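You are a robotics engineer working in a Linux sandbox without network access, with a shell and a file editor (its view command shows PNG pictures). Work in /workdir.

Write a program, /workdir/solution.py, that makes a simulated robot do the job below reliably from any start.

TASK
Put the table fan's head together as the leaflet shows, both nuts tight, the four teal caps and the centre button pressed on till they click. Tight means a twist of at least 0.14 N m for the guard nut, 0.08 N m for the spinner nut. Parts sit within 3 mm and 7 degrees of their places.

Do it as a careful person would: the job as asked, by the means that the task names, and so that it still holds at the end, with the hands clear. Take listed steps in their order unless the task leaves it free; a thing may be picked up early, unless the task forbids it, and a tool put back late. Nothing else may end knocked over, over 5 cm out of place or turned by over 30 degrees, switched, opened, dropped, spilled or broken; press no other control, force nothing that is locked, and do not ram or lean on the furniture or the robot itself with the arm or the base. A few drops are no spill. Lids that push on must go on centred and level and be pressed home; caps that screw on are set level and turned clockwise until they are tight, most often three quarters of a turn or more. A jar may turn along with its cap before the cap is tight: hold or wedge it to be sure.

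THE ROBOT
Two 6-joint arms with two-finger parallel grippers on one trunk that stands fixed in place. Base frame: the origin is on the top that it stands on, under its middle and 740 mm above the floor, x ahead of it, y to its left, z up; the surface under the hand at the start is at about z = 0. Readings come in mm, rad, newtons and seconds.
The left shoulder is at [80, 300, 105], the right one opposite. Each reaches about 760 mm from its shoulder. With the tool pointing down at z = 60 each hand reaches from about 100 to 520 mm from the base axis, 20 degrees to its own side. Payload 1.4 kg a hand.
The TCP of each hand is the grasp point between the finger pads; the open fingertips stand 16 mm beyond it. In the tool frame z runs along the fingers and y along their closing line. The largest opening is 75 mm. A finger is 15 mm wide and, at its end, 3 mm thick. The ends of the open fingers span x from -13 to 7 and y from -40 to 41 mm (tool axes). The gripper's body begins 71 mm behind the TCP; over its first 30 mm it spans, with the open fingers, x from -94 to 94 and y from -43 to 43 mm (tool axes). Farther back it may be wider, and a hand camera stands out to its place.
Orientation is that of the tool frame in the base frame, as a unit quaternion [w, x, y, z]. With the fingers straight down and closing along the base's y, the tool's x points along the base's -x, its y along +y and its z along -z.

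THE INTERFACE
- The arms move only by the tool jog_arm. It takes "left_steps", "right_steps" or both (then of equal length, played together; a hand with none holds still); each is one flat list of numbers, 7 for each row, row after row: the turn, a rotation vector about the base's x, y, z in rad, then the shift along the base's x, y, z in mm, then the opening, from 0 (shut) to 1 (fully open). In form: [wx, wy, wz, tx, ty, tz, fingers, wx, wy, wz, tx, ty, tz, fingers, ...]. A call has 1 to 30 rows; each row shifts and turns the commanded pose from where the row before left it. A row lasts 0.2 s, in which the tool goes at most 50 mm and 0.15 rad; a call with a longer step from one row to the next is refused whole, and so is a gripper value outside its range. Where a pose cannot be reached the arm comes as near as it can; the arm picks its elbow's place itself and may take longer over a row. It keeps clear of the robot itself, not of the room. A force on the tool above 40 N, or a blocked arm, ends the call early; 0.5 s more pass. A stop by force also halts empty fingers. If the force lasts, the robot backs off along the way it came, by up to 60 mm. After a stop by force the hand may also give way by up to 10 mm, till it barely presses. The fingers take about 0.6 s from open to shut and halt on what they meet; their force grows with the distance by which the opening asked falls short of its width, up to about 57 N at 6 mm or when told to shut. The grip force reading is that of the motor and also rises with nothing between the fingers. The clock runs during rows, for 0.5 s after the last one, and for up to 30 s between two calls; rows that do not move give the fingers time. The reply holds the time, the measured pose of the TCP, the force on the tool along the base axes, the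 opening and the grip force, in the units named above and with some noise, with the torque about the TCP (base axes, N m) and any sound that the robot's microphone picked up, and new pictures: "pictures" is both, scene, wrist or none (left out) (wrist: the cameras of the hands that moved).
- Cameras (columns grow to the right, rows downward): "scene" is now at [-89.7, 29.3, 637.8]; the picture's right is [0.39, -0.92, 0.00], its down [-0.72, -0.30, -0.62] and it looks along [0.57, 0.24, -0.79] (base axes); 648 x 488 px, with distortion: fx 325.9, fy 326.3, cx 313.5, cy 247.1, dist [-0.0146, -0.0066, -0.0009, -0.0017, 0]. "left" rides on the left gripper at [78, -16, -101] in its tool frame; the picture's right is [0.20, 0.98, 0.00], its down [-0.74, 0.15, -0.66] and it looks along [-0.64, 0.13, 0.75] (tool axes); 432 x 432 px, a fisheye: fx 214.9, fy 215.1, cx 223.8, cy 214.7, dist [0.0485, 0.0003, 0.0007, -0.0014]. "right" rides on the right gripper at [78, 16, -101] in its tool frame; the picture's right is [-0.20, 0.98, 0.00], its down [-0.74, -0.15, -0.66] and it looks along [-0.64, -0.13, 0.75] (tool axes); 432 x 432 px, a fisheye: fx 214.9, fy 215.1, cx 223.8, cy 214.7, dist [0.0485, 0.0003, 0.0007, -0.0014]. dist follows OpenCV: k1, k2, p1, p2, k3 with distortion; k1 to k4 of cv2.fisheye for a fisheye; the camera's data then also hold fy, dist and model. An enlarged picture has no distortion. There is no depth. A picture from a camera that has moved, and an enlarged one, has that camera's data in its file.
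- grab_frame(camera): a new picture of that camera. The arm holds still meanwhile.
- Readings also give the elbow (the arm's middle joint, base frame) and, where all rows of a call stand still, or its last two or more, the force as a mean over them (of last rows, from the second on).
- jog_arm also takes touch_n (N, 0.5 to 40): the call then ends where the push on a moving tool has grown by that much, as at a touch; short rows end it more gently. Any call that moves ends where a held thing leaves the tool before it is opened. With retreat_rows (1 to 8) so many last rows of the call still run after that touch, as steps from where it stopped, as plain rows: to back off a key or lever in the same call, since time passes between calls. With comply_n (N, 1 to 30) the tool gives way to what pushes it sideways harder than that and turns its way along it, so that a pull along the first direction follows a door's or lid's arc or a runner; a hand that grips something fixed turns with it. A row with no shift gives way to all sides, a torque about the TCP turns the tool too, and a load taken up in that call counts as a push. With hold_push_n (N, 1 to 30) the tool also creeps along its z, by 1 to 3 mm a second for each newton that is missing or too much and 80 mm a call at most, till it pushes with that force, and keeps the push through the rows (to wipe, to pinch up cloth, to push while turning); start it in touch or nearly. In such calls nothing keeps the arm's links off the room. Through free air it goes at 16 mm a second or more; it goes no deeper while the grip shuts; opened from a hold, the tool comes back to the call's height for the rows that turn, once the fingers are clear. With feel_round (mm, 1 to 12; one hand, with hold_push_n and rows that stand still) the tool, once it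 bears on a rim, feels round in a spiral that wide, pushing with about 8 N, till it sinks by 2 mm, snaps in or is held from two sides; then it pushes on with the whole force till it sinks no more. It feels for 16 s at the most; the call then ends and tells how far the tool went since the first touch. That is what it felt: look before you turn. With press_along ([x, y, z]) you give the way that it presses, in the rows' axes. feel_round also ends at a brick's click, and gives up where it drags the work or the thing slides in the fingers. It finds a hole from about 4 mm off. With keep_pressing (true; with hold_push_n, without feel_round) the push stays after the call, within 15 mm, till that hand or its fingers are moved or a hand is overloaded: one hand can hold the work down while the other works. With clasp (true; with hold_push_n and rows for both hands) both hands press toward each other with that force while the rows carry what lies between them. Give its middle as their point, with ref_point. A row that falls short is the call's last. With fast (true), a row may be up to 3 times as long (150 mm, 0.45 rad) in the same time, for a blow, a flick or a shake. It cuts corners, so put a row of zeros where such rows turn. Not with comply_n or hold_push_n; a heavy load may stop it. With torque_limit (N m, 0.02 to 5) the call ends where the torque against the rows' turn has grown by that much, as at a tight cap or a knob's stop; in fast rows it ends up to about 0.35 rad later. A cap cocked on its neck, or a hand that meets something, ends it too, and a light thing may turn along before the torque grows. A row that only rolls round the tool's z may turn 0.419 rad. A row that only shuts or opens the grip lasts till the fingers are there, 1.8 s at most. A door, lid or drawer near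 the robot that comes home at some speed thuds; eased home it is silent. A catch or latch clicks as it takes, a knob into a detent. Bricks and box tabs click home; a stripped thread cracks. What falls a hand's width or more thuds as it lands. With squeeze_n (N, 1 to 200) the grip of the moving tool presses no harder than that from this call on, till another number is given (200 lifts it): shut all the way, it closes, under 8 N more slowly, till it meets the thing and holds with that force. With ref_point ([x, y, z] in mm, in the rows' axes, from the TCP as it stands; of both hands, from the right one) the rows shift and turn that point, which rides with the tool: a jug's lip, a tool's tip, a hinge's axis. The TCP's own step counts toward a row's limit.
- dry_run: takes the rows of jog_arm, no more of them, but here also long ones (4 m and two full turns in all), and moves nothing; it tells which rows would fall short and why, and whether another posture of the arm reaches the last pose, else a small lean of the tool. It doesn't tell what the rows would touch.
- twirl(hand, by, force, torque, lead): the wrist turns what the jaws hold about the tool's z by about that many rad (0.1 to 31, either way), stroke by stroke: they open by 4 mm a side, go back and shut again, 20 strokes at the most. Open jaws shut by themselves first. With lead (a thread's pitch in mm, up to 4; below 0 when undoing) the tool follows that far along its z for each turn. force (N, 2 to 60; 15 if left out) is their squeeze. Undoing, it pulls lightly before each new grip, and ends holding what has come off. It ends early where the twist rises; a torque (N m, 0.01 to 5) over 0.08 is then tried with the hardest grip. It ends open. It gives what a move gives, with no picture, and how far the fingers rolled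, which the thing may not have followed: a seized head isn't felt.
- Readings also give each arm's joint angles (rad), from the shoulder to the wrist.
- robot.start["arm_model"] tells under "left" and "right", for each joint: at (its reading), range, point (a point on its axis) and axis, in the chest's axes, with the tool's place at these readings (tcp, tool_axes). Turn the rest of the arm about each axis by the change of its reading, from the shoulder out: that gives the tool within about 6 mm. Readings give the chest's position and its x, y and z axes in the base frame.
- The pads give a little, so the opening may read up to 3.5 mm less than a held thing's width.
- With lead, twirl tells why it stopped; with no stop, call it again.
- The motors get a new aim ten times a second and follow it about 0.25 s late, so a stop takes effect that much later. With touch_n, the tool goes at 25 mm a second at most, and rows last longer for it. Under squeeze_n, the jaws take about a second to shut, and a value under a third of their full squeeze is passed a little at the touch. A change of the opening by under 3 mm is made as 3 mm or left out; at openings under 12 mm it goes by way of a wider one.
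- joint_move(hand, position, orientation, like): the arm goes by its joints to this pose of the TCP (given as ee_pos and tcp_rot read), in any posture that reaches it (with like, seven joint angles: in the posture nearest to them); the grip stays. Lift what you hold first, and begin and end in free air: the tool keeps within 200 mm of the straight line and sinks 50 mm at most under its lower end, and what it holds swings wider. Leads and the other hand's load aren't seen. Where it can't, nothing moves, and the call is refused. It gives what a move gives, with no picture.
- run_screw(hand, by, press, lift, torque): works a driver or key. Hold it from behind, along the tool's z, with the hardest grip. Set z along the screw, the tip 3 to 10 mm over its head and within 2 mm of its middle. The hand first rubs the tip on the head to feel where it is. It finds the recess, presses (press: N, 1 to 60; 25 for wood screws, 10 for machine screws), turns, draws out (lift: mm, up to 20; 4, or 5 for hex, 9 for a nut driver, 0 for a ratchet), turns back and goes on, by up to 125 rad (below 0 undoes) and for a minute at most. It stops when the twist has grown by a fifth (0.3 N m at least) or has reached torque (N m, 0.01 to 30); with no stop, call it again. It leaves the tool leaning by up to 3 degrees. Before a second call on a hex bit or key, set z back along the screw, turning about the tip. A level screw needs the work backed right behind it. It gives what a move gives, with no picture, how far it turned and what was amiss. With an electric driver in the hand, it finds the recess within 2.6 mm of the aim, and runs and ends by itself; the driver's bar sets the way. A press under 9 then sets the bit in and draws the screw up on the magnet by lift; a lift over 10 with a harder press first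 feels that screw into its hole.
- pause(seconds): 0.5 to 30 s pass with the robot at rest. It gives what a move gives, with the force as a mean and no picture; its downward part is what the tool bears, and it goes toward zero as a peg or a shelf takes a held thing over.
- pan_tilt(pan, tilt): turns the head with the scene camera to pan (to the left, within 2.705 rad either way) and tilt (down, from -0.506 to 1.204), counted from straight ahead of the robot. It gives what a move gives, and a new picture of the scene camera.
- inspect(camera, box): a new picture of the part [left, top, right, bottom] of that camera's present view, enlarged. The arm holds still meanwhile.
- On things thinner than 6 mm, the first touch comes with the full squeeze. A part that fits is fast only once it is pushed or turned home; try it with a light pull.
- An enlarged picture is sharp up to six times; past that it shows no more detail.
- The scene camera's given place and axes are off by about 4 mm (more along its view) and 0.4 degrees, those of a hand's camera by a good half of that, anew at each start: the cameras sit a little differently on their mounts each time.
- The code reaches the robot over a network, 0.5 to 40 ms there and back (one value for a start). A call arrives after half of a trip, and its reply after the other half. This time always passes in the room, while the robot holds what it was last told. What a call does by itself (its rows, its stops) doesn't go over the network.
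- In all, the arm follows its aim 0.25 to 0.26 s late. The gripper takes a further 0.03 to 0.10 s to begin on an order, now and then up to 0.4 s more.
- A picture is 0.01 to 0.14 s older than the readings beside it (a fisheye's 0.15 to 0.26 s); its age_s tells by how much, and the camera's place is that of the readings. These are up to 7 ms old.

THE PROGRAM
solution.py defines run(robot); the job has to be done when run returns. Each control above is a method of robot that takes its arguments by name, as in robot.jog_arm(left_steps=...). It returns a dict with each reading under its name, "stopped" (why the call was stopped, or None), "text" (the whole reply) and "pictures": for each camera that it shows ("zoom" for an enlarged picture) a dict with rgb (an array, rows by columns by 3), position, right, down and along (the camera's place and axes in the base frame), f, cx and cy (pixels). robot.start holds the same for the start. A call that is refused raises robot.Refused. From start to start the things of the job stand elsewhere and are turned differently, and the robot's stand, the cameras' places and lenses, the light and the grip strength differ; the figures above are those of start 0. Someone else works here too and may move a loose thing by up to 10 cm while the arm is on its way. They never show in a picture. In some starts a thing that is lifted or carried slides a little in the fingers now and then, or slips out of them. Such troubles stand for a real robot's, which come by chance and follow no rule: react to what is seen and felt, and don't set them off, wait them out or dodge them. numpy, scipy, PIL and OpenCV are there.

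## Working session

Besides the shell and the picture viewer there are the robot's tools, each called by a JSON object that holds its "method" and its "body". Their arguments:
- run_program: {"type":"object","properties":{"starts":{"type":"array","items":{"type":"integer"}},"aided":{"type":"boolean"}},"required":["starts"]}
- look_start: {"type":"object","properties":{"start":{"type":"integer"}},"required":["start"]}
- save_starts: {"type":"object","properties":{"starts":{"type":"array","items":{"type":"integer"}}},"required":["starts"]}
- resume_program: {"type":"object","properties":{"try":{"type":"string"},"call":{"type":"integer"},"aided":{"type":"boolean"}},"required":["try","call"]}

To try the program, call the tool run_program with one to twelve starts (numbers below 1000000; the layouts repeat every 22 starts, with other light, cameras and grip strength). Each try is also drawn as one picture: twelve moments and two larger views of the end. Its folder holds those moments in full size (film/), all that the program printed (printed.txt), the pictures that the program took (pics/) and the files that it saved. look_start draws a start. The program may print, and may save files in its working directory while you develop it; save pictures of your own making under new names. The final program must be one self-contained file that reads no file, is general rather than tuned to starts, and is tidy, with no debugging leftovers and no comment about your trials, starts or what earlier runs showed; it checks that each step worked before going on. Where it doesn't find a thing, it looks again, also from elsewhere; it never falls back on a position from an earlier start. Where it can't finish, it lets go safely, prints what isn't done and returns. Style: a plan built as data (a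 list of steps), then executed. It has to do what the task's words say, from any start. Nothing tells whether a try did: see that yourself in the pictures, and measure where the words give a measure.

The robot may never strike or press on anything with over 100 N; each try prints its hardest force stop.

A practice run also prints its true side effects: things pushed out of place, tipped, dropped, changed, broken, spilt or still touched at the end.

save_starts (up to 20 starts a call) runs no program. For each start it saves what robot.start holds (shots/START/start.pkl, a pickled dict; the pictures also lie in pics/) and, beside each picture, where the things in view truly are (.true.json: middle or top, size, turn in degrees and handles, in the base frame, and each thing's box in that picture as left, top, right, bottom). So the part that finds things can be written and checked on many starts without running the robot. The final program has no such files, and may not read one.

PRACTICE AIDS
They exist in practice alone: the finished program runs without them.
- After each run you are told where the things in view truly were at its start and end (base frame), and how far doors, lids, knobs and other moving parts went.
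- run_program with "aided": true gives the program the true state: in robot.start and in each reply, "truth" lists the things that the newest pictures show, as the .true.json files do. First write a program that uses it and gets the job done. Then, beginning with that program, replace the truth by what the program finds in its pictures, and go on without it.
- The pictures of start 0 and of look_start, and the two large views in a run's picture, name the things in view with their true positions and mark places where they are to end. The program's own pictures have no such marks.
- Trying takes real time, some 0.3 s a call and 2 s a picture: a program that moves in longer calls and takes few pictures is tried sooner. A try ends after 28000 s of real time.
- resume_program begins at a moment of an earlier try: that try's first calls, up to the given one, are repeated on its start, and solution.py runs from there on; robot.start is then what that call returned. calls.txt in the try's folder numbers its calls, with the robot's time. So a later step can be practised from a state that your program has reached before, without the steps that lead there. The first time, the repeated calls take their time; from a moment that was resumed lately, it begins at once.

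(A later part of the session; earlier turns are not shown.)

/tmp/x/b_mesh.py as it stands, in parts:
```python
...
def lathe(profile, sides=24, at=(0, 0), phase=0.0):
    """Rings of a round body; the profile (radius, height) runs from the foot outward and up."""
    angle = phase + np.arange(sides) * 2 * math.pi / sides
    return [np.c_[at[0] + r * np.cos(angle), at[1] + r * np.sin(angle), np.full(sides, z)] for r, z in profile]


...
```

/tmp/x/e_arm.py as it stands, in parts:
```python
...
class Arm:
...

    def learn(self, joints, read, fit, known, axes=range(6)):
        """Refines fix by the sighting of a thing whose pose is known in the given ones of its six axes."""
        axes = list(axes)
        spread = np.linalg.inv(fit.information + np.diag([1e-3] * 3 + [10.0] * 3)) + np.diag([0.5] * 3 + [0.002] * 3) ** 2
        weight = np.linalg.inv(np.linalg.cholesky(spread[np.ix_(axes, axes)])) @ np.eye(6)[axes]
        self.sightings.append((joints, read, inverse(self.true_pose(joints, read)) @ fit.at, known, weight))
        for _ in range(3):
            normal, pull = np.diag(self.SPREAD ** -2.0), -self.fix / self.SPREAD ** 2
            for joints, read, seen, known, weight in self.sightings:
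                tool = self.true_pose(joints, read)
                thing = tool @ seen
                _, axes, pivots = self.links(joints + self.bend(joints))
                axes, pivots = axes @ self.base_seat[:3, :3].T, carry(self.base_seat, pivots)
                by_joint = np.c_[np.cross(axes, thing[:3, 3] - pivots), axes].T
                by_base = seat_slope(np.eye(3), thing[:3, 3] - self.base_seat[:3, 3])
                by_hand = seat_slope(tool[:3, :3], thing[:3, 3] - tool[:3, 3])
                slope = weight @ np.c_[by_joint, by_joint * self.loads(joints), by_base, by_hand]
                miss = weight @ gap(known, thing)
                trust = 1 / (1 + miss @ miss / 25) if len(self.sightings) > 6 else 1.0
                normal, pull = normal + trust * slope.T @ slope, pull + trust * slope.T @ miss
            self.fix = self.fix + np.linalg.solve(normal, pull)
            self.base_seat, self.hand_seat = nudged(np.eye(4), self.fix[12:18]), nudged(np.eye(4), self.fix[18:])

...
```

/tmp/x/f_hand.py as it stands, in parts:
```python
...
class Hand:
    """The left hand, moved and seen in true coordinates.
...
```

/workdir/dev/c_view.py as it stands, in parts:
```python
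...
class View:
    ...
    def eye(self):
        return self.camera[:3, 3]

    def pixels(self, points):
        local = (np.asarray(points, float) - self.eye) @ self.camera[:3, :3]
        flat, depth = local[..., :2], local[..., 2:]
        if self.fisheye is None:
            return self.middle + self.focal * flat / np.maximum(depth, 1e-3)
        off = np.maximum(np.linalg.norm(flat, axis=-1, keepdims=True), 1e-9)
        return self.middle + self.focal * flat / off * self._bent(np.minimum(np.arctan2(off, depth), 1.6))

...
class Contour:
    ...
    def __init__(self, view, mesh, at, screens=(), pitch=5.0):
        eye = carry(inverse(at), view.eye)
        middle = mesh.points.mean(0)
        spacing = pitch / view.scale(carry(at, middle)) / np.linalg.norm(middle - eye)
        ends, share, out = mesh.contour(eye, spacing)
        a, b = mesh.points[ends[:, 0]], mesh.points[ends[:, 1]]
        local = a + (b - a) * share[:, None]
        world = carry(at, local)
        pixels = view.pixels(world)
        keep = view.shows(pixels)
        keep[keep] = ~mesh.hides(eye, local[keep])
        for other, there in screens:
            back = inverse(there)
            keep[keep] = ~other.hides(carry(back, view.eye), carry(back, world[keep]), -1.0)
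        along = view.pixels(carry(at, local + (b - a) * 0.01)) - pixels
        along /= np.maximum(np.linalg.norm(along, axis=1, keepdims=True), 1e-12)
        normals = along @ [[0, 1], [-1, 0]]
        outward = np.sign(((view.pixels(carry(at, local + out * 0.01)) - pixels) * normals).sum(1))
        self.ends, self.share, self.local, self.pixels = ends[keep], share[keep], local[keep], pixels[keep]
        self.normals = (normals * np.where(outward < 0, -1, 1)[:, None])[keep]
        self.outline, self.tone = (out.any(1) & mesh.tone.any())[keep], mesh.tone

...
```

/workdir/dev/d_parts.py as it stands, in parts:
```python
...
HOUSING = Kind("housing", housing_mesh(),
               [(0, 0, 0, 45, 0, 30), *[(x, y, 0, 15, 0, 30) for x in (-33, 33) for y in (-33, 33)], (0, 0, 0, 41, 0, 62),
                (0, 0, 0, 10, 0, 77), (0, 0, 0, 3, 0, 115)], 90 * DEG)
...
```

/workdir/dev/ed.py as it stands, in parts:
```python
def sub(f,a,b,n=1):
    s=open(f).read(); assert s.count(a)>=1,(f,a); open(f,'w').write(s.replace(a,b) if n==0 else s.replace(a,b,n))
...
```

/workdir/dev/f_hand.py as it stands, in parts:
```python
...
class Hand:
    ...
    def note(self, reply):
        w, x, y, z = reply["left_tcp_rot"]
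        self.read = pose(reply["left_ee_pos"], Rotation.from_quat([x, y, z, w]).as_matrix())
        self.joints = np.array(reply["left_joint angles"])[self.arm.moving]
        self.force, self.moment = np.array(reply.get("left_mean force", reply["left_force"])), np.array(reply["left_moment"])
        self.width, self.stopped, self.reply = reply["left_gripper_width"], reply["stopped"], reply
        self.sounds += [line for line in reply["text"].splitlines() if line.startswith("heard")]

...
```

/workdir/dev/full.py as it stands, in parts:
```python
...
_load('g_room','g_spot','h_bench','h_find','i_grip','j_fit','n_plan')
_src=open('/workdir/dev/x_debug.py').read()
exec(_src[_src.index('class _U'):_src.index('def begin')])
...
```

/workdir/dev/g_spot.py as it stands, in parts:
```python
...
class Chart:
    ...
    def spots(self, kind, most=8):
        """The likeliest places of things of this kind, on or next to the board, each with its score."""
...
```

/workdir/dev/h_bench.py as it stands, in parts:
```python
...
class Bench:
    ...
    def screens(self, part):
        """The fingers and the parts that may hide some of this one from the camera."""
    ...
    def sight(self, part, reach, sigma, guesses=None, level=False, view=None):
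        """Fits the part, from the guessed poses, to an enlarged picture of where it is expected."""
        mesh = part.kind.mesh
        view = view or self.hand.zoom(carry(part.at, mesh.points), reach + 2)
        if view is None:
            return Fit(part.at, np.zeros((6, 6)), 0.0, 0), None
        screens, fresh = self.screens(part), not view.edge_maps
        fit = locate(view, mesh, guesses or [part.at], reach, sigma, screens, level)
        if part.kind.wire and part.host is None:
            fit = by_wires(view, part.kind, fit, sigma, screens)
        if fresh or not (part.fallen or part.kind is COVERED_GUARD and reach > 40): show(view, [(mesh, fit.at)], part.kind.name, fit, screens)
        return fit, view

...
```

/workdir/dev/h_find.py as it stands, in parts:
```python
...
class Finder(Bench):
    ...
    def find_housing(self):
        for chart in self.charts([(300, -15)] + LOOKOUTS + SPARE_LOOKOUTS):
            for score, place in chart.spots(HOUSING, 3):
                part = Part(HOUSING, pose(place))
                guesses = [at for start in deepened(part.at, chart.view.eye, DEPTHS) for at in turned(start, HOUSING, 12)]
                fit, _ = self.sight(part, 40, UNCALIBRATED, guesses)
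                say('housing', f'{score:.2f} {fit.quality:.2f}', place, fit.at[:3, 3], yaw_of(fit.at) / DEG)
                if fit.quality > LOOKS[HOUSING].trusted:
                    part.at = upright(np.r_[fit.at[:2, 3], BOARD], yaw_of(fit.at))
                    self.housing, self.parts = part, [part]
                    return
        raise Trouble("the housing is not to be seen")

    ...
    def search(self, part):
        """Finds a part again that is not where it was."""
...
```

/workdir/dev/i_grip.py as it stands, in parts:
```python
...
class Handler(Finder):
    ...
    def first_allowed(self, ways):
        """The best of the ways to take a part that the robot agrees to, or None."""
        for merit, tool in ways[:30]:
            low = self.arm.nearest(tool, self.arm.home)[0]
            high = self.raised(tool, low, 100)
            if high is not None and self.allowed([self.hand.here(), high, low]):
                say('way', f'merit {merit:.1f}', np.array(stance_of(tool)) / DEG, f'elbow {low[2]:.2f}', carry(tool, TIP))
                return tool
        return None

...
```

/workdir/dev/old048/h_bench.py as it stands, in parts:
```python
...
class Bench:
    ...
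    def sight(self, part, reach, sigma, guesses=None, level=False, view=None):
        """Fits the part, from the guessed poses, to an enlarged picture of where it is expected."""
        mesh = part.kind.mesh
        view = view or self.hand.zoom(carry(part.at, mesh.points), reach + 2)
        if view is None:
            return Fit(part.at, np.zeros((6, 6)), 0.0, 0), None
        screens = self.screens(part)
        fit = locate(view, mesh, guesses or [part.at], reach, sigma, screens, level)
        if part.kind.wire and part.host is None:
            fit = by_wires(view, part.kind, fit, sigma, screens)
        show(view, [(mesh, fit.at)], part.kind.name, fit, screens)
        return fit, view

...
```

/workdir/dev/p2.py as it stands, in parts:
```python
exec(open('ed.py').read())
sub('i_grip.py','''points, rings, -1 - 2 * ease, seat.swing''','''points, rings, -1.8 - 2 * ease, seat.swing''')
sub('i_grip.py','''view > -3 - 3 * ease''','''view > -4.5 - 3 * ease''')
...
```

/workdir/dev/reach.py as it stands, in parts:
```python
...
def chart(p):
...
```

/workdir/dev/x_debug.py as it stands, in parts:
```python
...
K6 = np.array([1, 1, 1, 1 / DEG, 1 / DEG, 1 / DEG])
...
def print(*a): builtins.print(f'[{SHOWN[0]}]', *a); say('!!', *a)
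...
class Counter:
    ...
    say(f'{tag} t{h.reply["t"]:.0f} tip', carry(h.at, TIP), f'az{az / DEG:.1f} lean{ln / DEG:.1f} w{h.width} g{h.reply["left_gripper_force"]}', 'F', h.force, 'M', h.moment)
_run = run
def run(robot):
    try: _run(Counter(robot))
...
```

```bash
cd /workdir; for r in 065_start64 066_start86; do awk '/== free the rear/{p=1} p' runs/$r/log.txt | cut -c1-170 | head -26; echo; done
```

```text
[13] == free the rear guard call 134 t119 wall88 cpu11
[13] way merit 7.6 [-16.39 56.30] elbow 0.82 [707.56 131.76 87.84]
[14]  lying covered guard 0.76 353 [765.29 90.49 25.12] [1.89 2.49 0.24 0.06 -0.32 0.17]
[15]  lying covered guard 0.79 518 [765.49 90.62 25.00] [0.20 0.12 -0.12 -0.04 0.16 0.01]
[15]  down t132 tip [710.00 134.25 87.41] az-16.6 lean56.3 w23.9 g0.0 F [1.10 0.10 0.10] M [-0.01 0.02 0.00]
[15]  shut t132 tip [709.33 134.46 86.66] az-16.5 lean56.6 w4.7 g53.2 F [1.03 -0.29 0.23] M [0.05 0.00 0.02]
[15] pull [-143.16 59.41 -0.00]
[16]  held 0.66 [0.17 -0.68 0.06 0.22 -0.42 0.08] 4.7
[17]  held 0.69 [-0.07 0.08 -0.20 0.13 0.15 -0.06] 4.7
[17] == put the rear guard on call 150 t144 wall115 cpu12
[17] bring [-27.15 74.65] [0.23 -0.19 2.57 -0.54 1.31 -0.06]
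[18]  held 0.61 [-2.34 0.83 -3.88 1.08 2.13 -0.40] 4.7
[19]  host 0.73 [0.78 -0.95 0.68 0.06 -0.30 -0.08]
[19]  miss [-1.65 2.84 6.16 0.85 2.29 -0.22]
[20]  held 0.61 [-0.90 0.26 -0.14 -0.07 -0.03 -0.03] 4.7
[21]  host 0.73 [0.86 -1.16 0.69 0.14 -0.32 0.06]
[21]  miss [-1.44 0.84 1.66 -0.14 0.42 -0.05]
[22]  held 0.61 [-0.37 -0.08 -0.10 -0.02 0.04 -0.12] 4.7
[23]  host 0.71 [0.50 -1.10 0.70 0.16 -0.30 -0.14]
[23]  over [-0.03 0.19 48.57] yaw -0.0 t157 tip [447.90 166.30 160.87] az-26.8 lean77.3 w4.7 g53.2 F [-0.10 1.00 -1.10] M [0.03 0.03 0.01]
[24]  held 0.65 [-0.23 0.03 -0.13 -0.01 0.09 -0.01] 4.7
[25]  host 0.64 [0.62 -0.20 0.97 0.16 -0.20 0.07]
[25]  miss [-0.13 0.02 6.05 0.06 0.04 -0.03]
[26]  held 0.62 [-0.11 -0.08 -0.07 -0.00 0.05 -0.08] 4.7
[27]  host 0.67 [0.24 -0.59 1.20 0.13 -0.22 -0.12]
[27]  miss [0.43 -0.24 3.15 0.03 -0.05 -0.11]

[13] == free the rear guard call 146 t132 wall106 cpu11
[13] way merit 7.6 [-16.51 56.30] elbow 0.81 [707.33 132.71 87.84]
[14]  lying covered guard 0.77 221 [764.93 92.08 24.76] [1.45 3.17 -0.44 0.01 -0.01 0.13]
[15]  lying covered guard 0.75 520 [764.93 91.76 24.14] [-0.00 -0.32 -0.62 0.13 0.23 0.11]
[15]  down t149 tip [708.37 135.09 87.92] az-16.6 lean56.4 w23.9 g0.0 F [0.60 -0.50 1.00] M [-0.03 0.00 -0.02]
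[15]  shut t150 tip [707.10 134.97 87.76] az-16.5 lean55.8 w4.6 g53.2 F [-2.50 0.62 -0.47] M [-0.03 -0.06 -0.01]
[15] pull [-143.24 59.23 -0.00]
[16]  held 0.67 [0.30 -2.05 -0.23 0.01 -0.27 -0.00] 4.6
[17]  held 0.69 [0.02 0.01 -0.23 0.09 0.14 -0.05] 4.6
[17] == put the rear guard on call 164 t161 wall135 cpu12
[17] bring [-27.11 73.98] [0.23 -0.21 2.56 -0.50 1.31 -0.06]
[18]  held 0.68 [-1.73 0.50 -1.02 0.09 0.45 -0.98] 4.6
[19]  host 0.75 [0.96 -1.30 0.66 0.04 -0.37 0.06]
[19]  miss [-2.97 1.49 3.49 0.06 1.74 -0.52]
[20]  held 0.66 [-0.44 -0.08 -0.01 0.01 -0.03 0.01] 4.6
[21]  host 0.76 [0.87 -1.29 0.78 0.15 -0.38 -0.00]
[21]  miss [-1.18 0.29 1.96 -0.16 0.15 -0.43]
[22]  held 0.68 [-0.26 -0.07 -0.17 0.01 0.10 -0.09] 4.6
[23]  host 0.78 [1.14 -0.72 0.78 0.07 -0.38 0.04]
[23]  over [-0.01 -0.65 46.64] yaw 0.0 t176 tip [444.53 167.61 160.04] az-25.9 lean74.9 w4.6 g53.1 F [0.60 -0.50 -0.20] M [0.03 0.06 0.00]
[24]  held 0.72 [-0.10 -0.07 -0.01 0.02 0.02 -0.08] 4.6
[25]  host 0.66 [1.30 -0.04 0.77 0.09 -0.30 0.04]
[25]  miss [0.59 -0.95 6.72 0.34 -0.27 0.01]
[26]  held 0.73 [-0.12 -0.25 0.01 0.01 0.02 0.18] 4.6
[27]  host 0.70 [1.29 0.36 0.72 0.12 -0.18 0.17]
[27]  miss [-0.43 -0.39 3.10 -0.02 -0.06 0.20]
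```

```bash
cd /workdir; python - <<'E'
import glob,re
for f in sorted(glob.glob('/workdir/runs/0[456]*/log.txt')):
    L=open(f).read().split('\n')
    for i,l in enumerate(L):
        if '!!' in l and ('left the tool' in l or 'not between' in l):
            src=next((re.search(r'tip (\[.*?\])',x)[1] for x in L[i::-1] if ' shut ' in x),None)
            sp=next((x for x in L[i:] if 'spot ' in x),'')
            got=next((x for x in L[i:] if 'way merit' in x or ('!!' in x and x!=l)),'')
            print(f.split('/')[3],l.split('!! ')[1].split(':')[0][:26].ljust(26),src,'->',sp.split('spot ')[-1][-26:],'|',got[-28:], '| OK' if any('is put together' in x for x in L) else '| --')
E
```

```text
046_start12 put the rear guard on      [704.24 154.06 46.67] ->  0.85 [762.00 90.00 11.00] | the held thing left the tool | OK
046_start12 put the front guard on     [155.55 100.29 46.41] -> 0.64 [154.00 102.00 11.00] |  (hand on something outside) | OK
046_start16 start the spinner nut      [361.23 274.51 12.56] -> 0.96 [378.00 266.00 11.00] |  (hand on something outside) | OK
047_start31 press the centre button on [223.73 293.49 18.19] -> 0.98 [302.00 248.00 11.00] |  fan's head is put together. | OK
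048_start28 put the propeller on       [761.53 265.73 23.01] -> 0.53 [506.00 234.00 11.00] |  fan's head is put together. | OK
048_start45 put the rear guard on      [705.81 152.41 46.14] -> 0.87 [718.00 108.00 11.00] |  fan's head is put together. | OK
048_start48 put the front guard on     [170.85 33.84 48.21] ->  0.69 [170.00 34.00 11.00] |  fan's head is put together. | OK
048_start53 press the centre button on [223.15 293.90 18.08] -> 0.87 [386.00 198.00 11.00] | n: the button does not click | --
050_start47 the arm was stopped        [376.64 253.30 12.35] -> 0.51 [365.65 246.40 11.00] | d to turn the guard nut over | --
051_start67 start the guard nut        [411.57 239.76 13.72] -> 0.92 [418.00 238.00 11.00] | w 2.17 [419.20 238.00 15.03] | --
051_start71 clear the way for the guar [469.12 194.66 11.72] -> 0.91 [448.00 226.00 11.00] | w 2.09 [399.08 126.96 21.07] | OK
055_start100 press cap 2 on             [345.42 173.93 18.86] -> 0.65 [566.00 168.00 11.00] | w 0.76 [564.49 180.44 19.17] | --
055_start100 press cap 2 on             [425.67 273.99 20.04] -> 0.58 [566.00 170.00 11.00] | w 0.94 [549.48 213.79 22.01] | --
055_start100 press cap 2 on             [551.75 215.20 21.70] -> 0.68 [566.00 168.00 11.00] | w 0.75 [559.83 180.38 19.43] | --
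055_start100 press cap 2 on             [427.29 268.14 19.43] ->  | ; press the centre button on | --
055_start88 press cap 4 on             [342.13 220.98 18.89] -> 0.93 [332.00 224.00 11.00] | w 2.74 [329.65 224.94 13.00] | OK
064_start115 press cap 3 on             [365.31 167.26 19.27] -> 0.66 [342.00 180.00 11.00] | w 2.67 [343.56 180.13 13.93] | OK
064_start125 clear the way for the guar [489.42 204.12 13.66] -> 0.88 [480.00 260.00 11.00] | w 0.94 [709.46 144.29 47.61] | OK
064_start64 start the spinner nut      [382.09 209.57 13.04] -> 0.93 [384.00 206.00 11.00] | w 2.35 [385.42 207.28 15.46] | OK
064_start64 put the front guard on     [256.81 87.20 47.54] ->  0.72 [258.00 82.00 11.00] | ow 2.33 [257.92 83.20 49.09] | OK
```

```bash
cd /workdir/dev; cat > clean.py <<'E'
import glob,re,ast,collections
src=''.join(open(f).read() for f in sorted(glob.glob('/workdir/dev/[a-n]_*.py')))
out=[]
for l in src.split('\n'):
    if re.match(r'\s*((if|for) [^:]*(\[[^\]]*\][^:]*)*: )?(show|say|state|begin)\(',l): continue
    out.append(l)
s='\n'.join(out)
s=s.replace("screens, fresh = self.screens(part), not view.edge_maps","screens = self.screens(part)")
s=re.sub(r'\n{4,}','\n\n\n',s)
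s=re.sub(r'([^\n])\n\n?(# -{20})',r'\1\n\n\n\2',s)
s=re.sub(r'(# -{20,} .*)\n\n(class |def )',r'\1\n\n\2',s)
t=ast.parse(s)
assert not re.search(r'\b(show|say|state|begin)\(|K6',s)
open('/workdir/dev/clean_out.py','w').write(s)
names=collections.Counter(re.findall(r'[A-Za-z_]\w*',s))
print('once:',[n for n in {x.name for x in ast.walk(t) if isinstance(x,(ast.FunctionDef,ast.ClassDef))}|{x.id for x in ast.walk(t) if isinstance(x,ast.Name) and isinstance(x.ctx,ast.Store)}|{x.attr for x in ast.walk(t) if isinstance(x,ast.Attribute) and isinstance(x.ctx,ast.Store)} if names[n]<2])
for f in ast.walk(t):
    if isinstance(f,ast.FunctionDef):
        st={x.id for x in ast.walk(f) if isinstance(x,ast.Name) and isinstance(x.ctx,ast.Store)}|{a.arg for a in f.args.args}
        ld={x.id for x in ast.walk(f) if isinstance(x,ast.Name) and isinstance(x.ctx,ast.Load)}
        if st-ld-{'_','self'}: print('unused',f.name,st-ld-{'_','self'})
at={x.attr for x in ast.walk(t) if isinstance(x,ast.Attribute) and isinstance(x.ctx,ast.Store)}-{x.attr for x in ast.walk(t) if isinstance(x,ast.Attribute) and isinstance(x.ctx,ast.Load)}
print('attrs never read',at)
L=s.split('\n'); print(len(L),'lines; longest',sorted(map(len,L))[-8:], 'over 140:',sum(len(l)>140 for l in L),'over 120:',sum(len(l)>120 for l in L))
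E
python clean.py; cat b_mesh.py
```

```text
once: ['__len__']
unused find_housing {'score'}
unused first_allowed {'merit'}
attrs never read {'reply', 'share', 'ends'}
2182 lines; longest [147, 148, 149, 149, 150, 152, 153, 187] over 140: 16 over 120: 93

# ---------------------------------------------------------------- shapes

class Mesh:
    """Skins of quads, each stretched over a stack of rings that run anticlockwise.

    tone is the way in which the thing's colour mostly differs from what lies behind it.
    """

    def __init__(self, *stacks, tone=(0, 0, 0)):
        self.tone = np.array(tone, float)
        points, quads, edges, count, faces = [], [], [], 0, 0
        for rings in stacks:
            rings = np.asarray(rings, float)
            m, n = rings.shape[:2]
            at = count + np.arange(m * n).reshape(m, n)
            face = faces + np.arange((m - 1) * n).reshape(m - 1, n)
            after, before = np.roll(at, -1, 1), np.roll(face, 1, 1)
            quads.append(np.stack([at[:-1], after[:-1], after[1:], at[1:]], -1).reshape(-1, 4))
            edges.append(np.stack([at[:-1], at[1:], before, face], -1).reshape(-1, 4))
            edges.append(np.stack([at[1:-1], after[1:-1], face[:-1], face[1:]], -1).reshape(-1, 4))
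            if np.allclose(rings[0], rings[-1]):
                edges.append(np.stack([at[0], after[0], face[-1], face[0]], -1))
            points.append(rings.reshape(-1, 3))
            count, faces = count + m * n, faces + face.size
        self.points, self.quads, self.edges = np.vstack(points), np.vstack(quads), np.vstack(edges)
        corner = self.points[self.quads]
        normal = np.cross(corner[:, 2] - corner[:, 0], corner[:, 3] - corner[:, 1])
        self.normals = normal / np.maximum(np.linalg.norm(normal, axis=1, keepdims=True), 1e-9)
        self.sharp = (self.normals[self.edges[:, 2]] * self.normals[self.edges[:, 3]]).sum(1) < 0.85

    def facing(self, eye):
        return ((eye - self.points[self.quads[:, 0]]) * self.normals).sum(1) > 1e-6

    def contour(self, eye, spacing):
        """Samples on the outlines and creases that face the eye: both ends, the share between, an outline's way out."""
        front = self.facing(eye)
        a, b = front[self.edges[:, 2]], front[self.edges[:, 3]]
        drawn = (a != b) | (a & self.sharp)
        ends = self.edges[drawn, :2]
        out = (self.normals[self.edges[drawn, 2:]].sum(1) * (a != b)[drawn, None])
        ray = self.points[ends] - eye
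        ray /= np.linalg.norm(ray, axis=2, keepdims=True)
        run = np.r_[0, np.cumsum(np.linalg.norm(ray[:, 1] - ray[:, 0], axis=1))]
        marks = np.arange(spacing / 2, run[-1], spacing)
        k = np.searchsorted(run, marks) - 1
        return ends[k], (marks - run[k]) / (run[k + 1] - run[k]), out[k]

    def hides(self, eye, points, slack=0.4):
        """Which of the points lie behind this mesh."""
        front = self.facing(eye)
        corner, normal = self.points[self.quads[front]] - eye, self.normals[front]
        ray = (points - eye).astype(np.float32)
        inside = np.ones((len(ray), len(corner)), bool)
        for k in range(4):
            inside &= ray @ np.cross(corner[:, k], corner[:, k - 1]).T.astype(np.float32) >= 0
        i, j = np.nonzero(inside)
        share = (corner[j, 0] * normal[j]).sum(1) / np.minimum((ray[i] * normal[j]).sum(1), -1e-9)
        hidden = np.zeros(len(ray), bool)
        hidden[i[(1 - share) * np.linalg.norm(ray[i], axis=1) > slack]] = True
        return hidden


def lathe(profile, sides=24, at=(0, 0), phase=0.0):
    """Rings of a round body; the profile (radius, height) runs from the foot outward and up."""
    angle = phase + np.arange(sides) * 2 * math.pi / sides
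    return [np.c_[at[0] + r * np.cos(angle), at[1] + r * np.sin(angle), np.full(sides, z)] for r, z in profile]


def square(profile, corner=0.0, steps=1):
    """Rings of a square body with the profile (half width, height) and rounded corners."""
    rings, widest = [], max(half for half, _ in profile)
    for half, z in profile:
        radius = max(0.0, corner - (widest - half))
        angle = np.array([(k + (j / (steps - 1) if steps > 1 else 0.5)) * math.pi / 2
                          for k in range(4) for j in range(steps)])
        sign = np.repeat([[1, 1], [-1, 1], [-1, -1], [1, -1]], steps, 0)
        rings.append(np.c_[sign * (half - radius) + radius * np.c_[np.cos(angle), np.sin(angle)], np.full(len(angle), z)])
    return rings


def lobed(profile, lobes=10, sides=60):
    """Rings of a knurled body with the profile (radius, depth of the grooves, height)."""
    angle = np.arange(sides) * 2 * math.pi / sides
    groove = (1 - np.cos(lobes * angle)) / 2
    return [np.c_[(r - depth * groove) * np.cos(angle), (r - depth * groove) * np.sin(angle), np.full(sides, z)]
            for r, depth, z in profile]
```

```bash
cd /workdir/dev; python - <<'E'
exec(open('ed.py').read())
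sub('c_view.py',"self.ends, self.share, self.local, self.pixels = ends[keep], share[keep], local[keep], pixels[keep]","self.local, self.pixels = local[keep], pixels[keep]")
sub('f_hand.py','self.width, self.stopped, self.reply = reply["left_gripper_width"], reply["stopped"], reply','self.width, self.stopped = reply["left_gripper_width"], reply["stopped"]')
sub('x_debug.py',"_run = run\n","_note = Hand.note\ndef _noted(s, reply): _note(s, reply); s.reply = reply\nHand.note = _noted\n_run = run\n")
sub('h_find.py',"for score, place in chart.spots(HOUSING, 3):","for _, place in chart.spots(HOUSING, 3):")
sub('h_find.py',"f'{score:.2f} {fit.quality:.2f}', place","f'{fit.quality:.2f}', place")
sub('i_grip.py',"for merit, tool in ways[:30]:","for _, tool in ways[:30]:")
sub('i_grip.py',"f'merit {merit:.1f}'","f'merit {_:.1f}'")
sub('b_mesh.py',"def lathe(profile, sides=24, at=(0, 0), phase=0.0):","def lathe(profile, sides=24, at=(0, 0)):")
sub('b_mesh.py',"angle = phase + np.arange(sides)","angle = np.arange(sides)")
sub('e_arm.py','''    def learn(self, joints, read, fit, known, axes=range(6)):
        """Refines fix by the sighting of a thing whose pose is known in the given ones of its six axes."""
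        axes = list(axes)
''','''    def learn(self, joints, read, fit, known):
        """Refines fix by the sighting of a thing whose pose is known."""
''')
sub('e_arm.py',"weight = np.linalg.inv(np.linalg.cholesky(spread[np.ix_(axes, axes)])) @ np.eye(6)[axes]","weight = np.linalg.inv(np.linalg.cholesky(spread))")
E
grep -n "phase\|\.learn(" [a-n]_*.py; python clean.py; awk 'length>125{print FILENAME":"FNR": "$0}' [a-n]_*.py | grep -v "say(\|state(\|show(" 
```

```text
h_find.py:83:                self.arm.learn(view.joints, view.read, fit, housing.at)
once: ['__len__']
attrs never read set()
2181 lines; longest [147, 148, 149, 149, 150, 152, 153, 187] over 140: 16 over 120: 93
c_view.py:140:             for name, share in (((kind, False), 1.0), ((kind, True), 1 - 0.7 * rising), ((kind + 12, True), 0.3 + 0.7 * rising)):
d_parts.py:78:     rings = np.array([[(x0, y0, z), (x1, y0, z), (x1, y1, z), (x0, y1, z)] for z, x0, x1, y0, y1 in sections]) + [0, width / 2, 0]
d_parts.py:96:                   [(0, 0, 0, 27, 0, 3), *[(0, 0, inner, outer, 23 - dome(inner, 27, 22), 25 - dome(outer, 27, 22)) for inner, outer in BANDS],
d_parts.py:102:                    [(0, 0, 0, 22, 33, 42), *[(0, 0, 0, outer, 0, 11 + dome((inner + outer) / 2, 22, 26)) for inner, outer in BANDS],
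d_parts.py:109:                                          for k in range(3) for x, y, r, top in ((45, 25, 18, 17), (48, 0, 19, 10), (22, 5, 11, 13))]],
d_parts.py:111: GUARD_NUT = Kind("guard nut", Mesh(lobed([(10.6, 0, 0), (19.1, 1.4, 0), (20, 1.4, 0.9), (20, 1.4, 11.1), (19.1, 1.4, 12), (10.6, 0, 12), (10.6, 0, 0)]),
d_parts.py:113: SPINNER_NUT = Kind("spinner nut", Mesh(lobed([(0, 0, 12), (3.2, 0, 12), (3.2, 0, 0.9), (4.1, 0, 0), (13, 1, 0), (13, 1, 8.8), (12.4, 0, 8.81), (12.4, 0, 12.9), (8.4, 0, 17), (0, 0, 17)]),
d_parts.py:115: SPACER = Kind("spacer", Mesh(lathe([(3.3, 0), (7.5, 0), (7.5, 10), (4.1, 10), (3.3, 9.2), (3.3, 0)]), tone=BLACK), [(0, 0, 0, 7.5, 0, 10)])
d_parts.py:116: CAP = Kind("cap", Mesh(lathe([(0, 11), (3, 11), (3, 1), (4, 0), (7.5, 0), (7.5, 13), (6.5, 14), (0, 14)]), tone=(-1, 0.5, 0.5)), [(0, 0, 0, 7.5, 0, 14)])
d_parts.py:117: BUTTON = Kind("button", Mesh(lathe([(0, 0), (5, 0), (6, 1), (6, 5.4), (17, 5.4), (17, 12), (15, 14), (0, 14)], 32), tone=(1, 0.5, -1)),
d_parts.py:119: STAND = Kind("ring stand", Mesh(lathe([(6.5, 0), (13, 0), (13, 8), (6.5, 8), (6.5, 0)]), tone=(1, 0.3, -0.5)), [(0, 0, 0, 13, 0, 8)])
f_hand.py:67:         """Rows for jog_arm along a path of joint angles, and the angles after each; the tool goes at most pace mm in a row."""
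f_hand.py:75:                 excess = max(np.linalg.norm(steps[:, :3], axis=1).max() / pace, np.linalg.norm(steps[:, 3:], axis=1).max() / 0.145)
g_room.py:66:     rings = rings[(rings[:, :2] + rings[:, 3:4] > low[:2]).all(1) & (rings[:, :2] - rings[:, 3:4] < high[:2]).all(1) & (rings[:, 5] > low[2])]
g_room.py:101:         camera = [carry(pose((84, -18, -110), turn([0, -42 * DEG, 0])), ring) for ring in block((-13, -14, -13), (13, 14, 13))]
g_spot.py:27:         inside = cv2.fillConvexPoly(np.zeros(view.rgb.shape[:2], np.uint8), cv2.convexHull(view.pixels(points).astype(np.int32)), 1) > 0
g_spot.py:29:         return np.linalg.norm(np.median(hues[inside], 0) - np.median(hues[~inside], 0) - self.tint[:2]) < 0.2 + 0.5 * math.hypot(*self.tint[:2])
g_spot.py:95:             score = score * band_mean(self.laid(like, foot + height) * self.near, inner, outer).clip(0) / np.maximum(seen, 0.75)
h_bench.py:72:                 yield max((least - self.room_along(leg, points, rings)) / max(1.5, least - 3) for leg, least in legs), [ends[0], up, down, ends[1]]
h_bench.py:80:             tool, step = self.arm.true_pose(path[-1]), dice.normal([0, 0, 1, 0, 0]) * dice.choice([0.4, 1.0]) * [30, 30, 25, 0.3, 0.1]
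h_bench.py:82:             joints = self.arm.solve(gripping(carry(tool, TIP) + step[:3], azimuth, np.clip(lean, 0, 65 * DEG)), path[-1], 0.02)
h_bench.py:168:                 guesses = [fit.at @ pose(rot=turn(tilt * DEG * heading(way * DEG))) for tilt in (12, 24) for way in range(0, 360, 45)]
h_bench.py:177:         """Finds the rear guard about its place, tipped away from the arm by what lies on its far side; tells whether it did."""
h_bench.py:200:         fit = max(fits, key=lambda found: found.count * (found.quality - 0.33) * (1 + 0.08 * found.at[:3, 2] @ part.at[:3, 2]))
h_bench.py:203:         if fit.quality < LOOKS[kind].trusted + doubt or fit.count < 25 or not LOOKS[kind].has_hue(view, carry(fit.at, kind.mesh.points)):
h_find.py:8: CALIBRATION_STANCES = [(-110, 100, 165, 0, 25), (-10, 0, 160, 0, 35), (0, 0, 145, 40, 35), (0, 0, 145, -40, 35), (0, 0, 180, 0, 50),
h_find.py:29:             height, lean = (np.interp(distance, (170, 200, 340, 490), row) for row in ((150, 168, 168, 175), (5, 10, 10, 30)))
h_find.py:32:                 self.travel(gripping(np.r_[self.arm.pivots[0, :2], height] + distance * heading(bearing * DEG), bearing * DEG, lean * DEG))
h_find.py:56:         tips = [carry(hand.at, [(x, side * (hand.width / 2 + 3), z) for x in (-20, 7) for z in (-20, 16)]) for side in (-1, 1)]
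h_find.py:129:             if number > len(LOOKOUTS) and REAR_GUARD in self.missing() and self.recognise(part := Part(COVERED_GUARD, np.eye(4)), chart):
i_grip.py:89:         """The tool's poses that put a part on its seat, the best first, each with its merit; one in the hand needs less to spare."""
i_grip.py:92:             turns = self.arm.bearing(seat.at[:3, 3]) - stance_of(seat.at @ inverse(in_hand))[0] + np.arange(-75, 76, 7.5) * DEG
i_grip.py:97:             merit = self.merit(shifted(tool, seat.rest * UP), seat.rise - seat.rest, points, rings, -1.8 - 2 * ease, seat.swing, -0.1 - 0.1 * ease)
i_grip.py:116:                     ways.append((merit - (0.3 * abs(lean - grip.lean) + 3 * max(0, lean - grip.most)) / DEG - 1.5 * higher, tool))
i_grip.py:156:             if np.linalg.norm(move) > 8 or tilt_of(inverse(planned) @ part.at) > 15 * DEG or self.arm.nearest(goal, hand.joints)[1] > 0.1 + rise / 5:
i_grip.py:215:             guesses = [hand.at @ pose(TIP, turn([0, angle * DEG, 0])) @ pose(-TIP) @ self.in_hand for angle in (0, -7, 7, -15, 15, -25, 25)]
i_grip.py:226:             if self.allowed([self.hand.here(), self.arm.nearest(above, self.arm.home)[0], self.arm.nearest(tool, self.arm.home)[0]]):
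i_grip.py:253:         handy = part.kind.radius > 60 or self.is_handy(part, self.others(part)) and (seat is None or self.ways_to_take(part, seat))
i_grip.py:263:         room = np.min([np.linalg.norm(places - other.place[:2], axis=1) - radius - (115 if other is self.housing else other.kind.radius)
i_grip.py:265:         cost = np.linalg.norm(places - (self.came_from if self.held is part else part.at)[:2, 3], axis=1) - 6 * np.minimum(room, 32)
i_grip.py:304:         for most, place in itertools.product(TUMBLE_LEANS[:-3:-1], (*self.bare_places(part), np.r_[part.ball[0][:2], BOARD])):
i_grip.py:307:                 merits = [self.merit(gripping(place + 7 * UP, azimuth, lean, PAD), 35, points, rings) for lean in (TUMBLE_LEANS[0], most)]
i_grip.py:317:         azimuths = math.atan2(part.at[1, 2], part.at[0, 2]) + np.arange(0, 360, 15 if abs(part.at[2, 2]) > 0.985 else 180) * DEG
i_grip.py:321:                 ways.append((merit - min(awkwardness(pose(rot=leaning(0, lean)) @ inverse(tool) @ part.at) for lean in TUMBLE_LEANS), tool))
i_grip.py:326:             ends = [lying(part.kind, place, leaning(facing, lean * DEG) @ self.in_hand[:3, :3]) for lean in range(-34, 58, 2)]
i_grip.py:336:         """Poses in which the shut hand, laid on its side, hooks behind the part or bears on it, the best first; each with its pull."""
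i_grip.py:339:         for swing, lean, roll, behind in itertools.product(range(-90, 91, 15), (45, 55), (-90, -60, 60, 90), (min(part.kind.radius, 17) + 4, 0)):
i_grip.py:341:             tool = pose(top - behind * out, leaning(self.arm.bearing(top) + swing * DEG, lean * DEG) @ turn([0, 0, roll * DEG])) @ pose(-NOSE)
i_grip.py:342:             path = [self.arm.solve(shifted(tool, back * out + up * UP), self.arm.home, -0.1) for back, up in ((DRAW, 10), (0, 8), (0, 0), (DRAW, 0))]
i_grip.py:345:                 gain = min(math.dist(track[-1, :2], self.housing.place[:2]), 140) - max(math.dist(track[-1, :2], self.arm.pivots[0, :2]), 600)
i_grip.py:381:             if near and part.kind in (GUARD_NUT, SPINNER_NUT, SPACER, CAP, BUTTON) and not self.is_handy(part, [self.housing]):
i_grip.py:394:             pull = max(pulls, key=lambda by: min(math.dist((middle + by)[:2], other.place[:2]) - other.kind.radius for other in self.others()))
j_fit.py:24:                 fits = [refine([view], mesh, shifted(host.at, 2.5 * far * way), host.at, far * HOST, screens, (8, 6, 4, 3, 2)) for way in ALL_ROUND]
j_fit.py:49:             if not tries_left or off < within * (1.8 - tries_left / 5) and 0 < height < 4.5 and np.linalg.norm(miss[3:]) < 1.5 * DEG:
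j_fit.py:79:             home = self.held.at @ inverse(there) @ upright((0, 0, 0), yaw_of(there) - seat.keyed * wrap(yaw_of(there), 90 * DEG))
j_fit.py:159:         if self.held is not nut or np.linalg.norm(carry(inverse(seat.at), (hand.at @ self.in_hand)[:3, 3] - seat.rest * UP)) > 4:
j_fit.py:162:         poses = [first] + self.arc(lambda azimuth: axis @ upright((0, 0, 0), azimuth - stance_of(first)[0]) @ inverse(axis) @ first, bearing - STROKE)
j_fit.py:207:                 hand.follow(self.arc(tool_at, bearing - STROKE), 30.0, before=1, after=2, squeeze_n=14, torque_limit=0.6 * twist)
j_fit.py:258:         """Sets the part on and pushes it till it clicks; where a finger may bear on the guard first, it is gripped higher."""
j_fit.py:282:                 joints = self.raised(pose(tip) @ upright((0, 0, 0), angle * along_rim) @ pose(-tip) @ low, hand.joints, tip[2] + pull)
n_plan.py:35:         ("put the front guard on", fitter.close_cage, front, Seat(rear, FRONT_GUARD_FOOT * UP, [(14, 0.6)], push=1.5, turns=QUARTERS)),
n_plan.py:38:         ("press the centre button on", fitter.snap_on, button, Seat(rear, (FRONT_GUARD_FOOT + 36.6) * UP, [(5.4, 0.6)], rest=1.4),
```

```bash
cd /workdir/dev; awk 'length>120 && length<=125{print FILENAME":"FNR": "$0}' [a-n]_*.py | grep -v "say(\|state(\|show(" 
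```

```text
b_mesh.py:78:         rings.append(np.c_[sign * (half - radius) + radius * np.c_[np.cos(angle), np.sin(angle)], np.full(len(angle), z)])
d_parts.py:24:                 lathe([(3, 77), (3, 114), (2, 115), (0, 115)], 16), square([(44.5, 0), (44.5, 30), (32.3, 30), (32.3, 0)]))
d_parts.py:32:     return [lathe([(0, 31), (8, 31), (8, shoulder), (3, shoulder), (3, 47), (2, 48), (0, 48)], 16, at) for at in PIN_PLACES]
d_parts.py:69:     blades = [[carry(upright((0, 0, 0), k * 120 * DEG), ring) for ring in (middle - thick, BLADE - thick, BLADE, middle)]
d_parts.py:76:     sections = [(-58, -95, 8.7, 2.9, 2.9), (-58, -95, 8.7, 2.9, 25), (-28, -40.6, 8.2, 1.4, 13.2), (-12.8, -27.5, 8, 0, 7.2),
d_parts.py:93:                [(0, 0, 0, 45, 0, 30), *[(x, y, 0, 15, 0, 30) for x in (-33, 33) for y in (-33, 33)], (0, 0, 0, 41, 0, 62),
e_arm.py:8:     fix holds what the readings miss: the joints' offsets, their sag under gravity, and the seats of the base and the hand.
e_arm.py:11:     SPREAD = np.r_[[0.05] * 6, [1e-6, 0.003, 0.003, 0.02, 0.02, 1e-6], 40, 40, 25, 0.02, 0.02, 0.15, [3] * 3, [0.008] * 3]
e_arm.py:66:         """The joint readings near the given ones that truly put the tool nearest to the goal, and how far off it stays."""
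e_arm.py:86:         """The joint readings near the given ones that truly put the tool at the goal, with the margin to spare, or None."""
e_arm.py:103:         spread = np.linalg.inv(fit.information + np.diag([1e-3] * 3 + [10.0] * 3)) + np.diag([0.5] * 3 + [0.002] * 3) ** 2
f_hand.py:35:         self.force, self.moment = np.array(reply.get("left_mean force", reply["left_force"])), np.array(reply["left_moment"])
f_hand.py:130:         """Creeps straight down till the tool is at the goal; where it bears on something before that, it pushes down (N)."""
g_room.py:103:                     lathe([(0, -215), (45, -215), (45, -150)], 12, (-44, 0)), block((-16, -22, -128), (70, 4, -108)), camera)
g_spot.py:23:         return (np.minimum(share, 1) ** 2 * np.exp(-((tints - share[..., None] * own) ** 2).sum(-1) / 2)).astype(np.float32)
g_spot.py:78:         self.bare = (np.abs(self.laid(tints_of(view.rgb, 1.7) - board, BOARD)[..., :2]).max(-1) < 0.07) * self.seen(BOARD)
h_bench.py:40:         stops = [start + (end - start) * share for start, end in zip(path, path[1:]) for share in shares] + [path[-1]] * 2
h_bench.py:84:                 path, least = path + [joints], np.clip(self.room_along([joints, joints], points, rings) - 1, least, FREE)
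h_bench.py:218:     """The pose at all turns that look different, so close that the part's rim goes about step mm from one to the next."""
h_find.py:5: COUNTS = {REAR_GUARD: 1, FRONT_GUARD: 1, PROPELLER: 1, GUARD_NUT: 1, BUTTON: 1, SPINNER_NUT: 1, CAP: 4, STAND: 1, SPACER: 1}
h_find.py:44:                 guesses = [at for start in deepened(part.at, chart.view.eye, DEPTHS) for at in turned(start, HOUSING, 12)]
i_grip.py:41:     On its way down the part passes gates (height over the seat, how closely it must be lined up there) with the push (N);
i_grip.py:120:         """The tool's poses that take the part so that it can be put on the seat, the best first, each with its merit."""
i_grip.py:173:         if part.kind is SPACER and not part.fallen and part.place[2] > BOARD + PEG_SHOULDER / 2 and not self.all_of(PEG):
i_grip.py:188:         """Takes the part and lifts it; where no grip suits the seat, the part is first put in a handier place or pose."""
i_grip.py:349:         return ((tool, pull) for _, (tool, pull, path) in best_first(ways)[:6] if self.allowed([self.hand.here(), *path]))
j_fit.py:6: ALL_ROUND = np.vstack([np.eye(3), -np.eye(3), [(x, y, z) for x in (-0.7, 0.7) for y in (-0.7, 0.7) for z in (-0.7, 0.7)]])
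j_fit.py:60:             part = shifted(home @ upright((level - 0.5) * UP, seat.keyed * 2.5 * DEG * math.sin(1.9 * count)), drift + aside)
j_fit.py:229:         """Pushes the held part straight down, harder and harder up to most (N), till it clicks; tells whether it did."""
j_fit.py:276:         """Where a fingertip stays down, wedged between a cap and a wire, turns the hand to and fro under a light pull."""
n_plan.py:36:         *[(f"press cap {number} on", fitter.snap_cap_on, Seat(rear, PIN_PLACES[pin] + 37 * UP, [(11, 0.6)], rest=1.4), 18)
```

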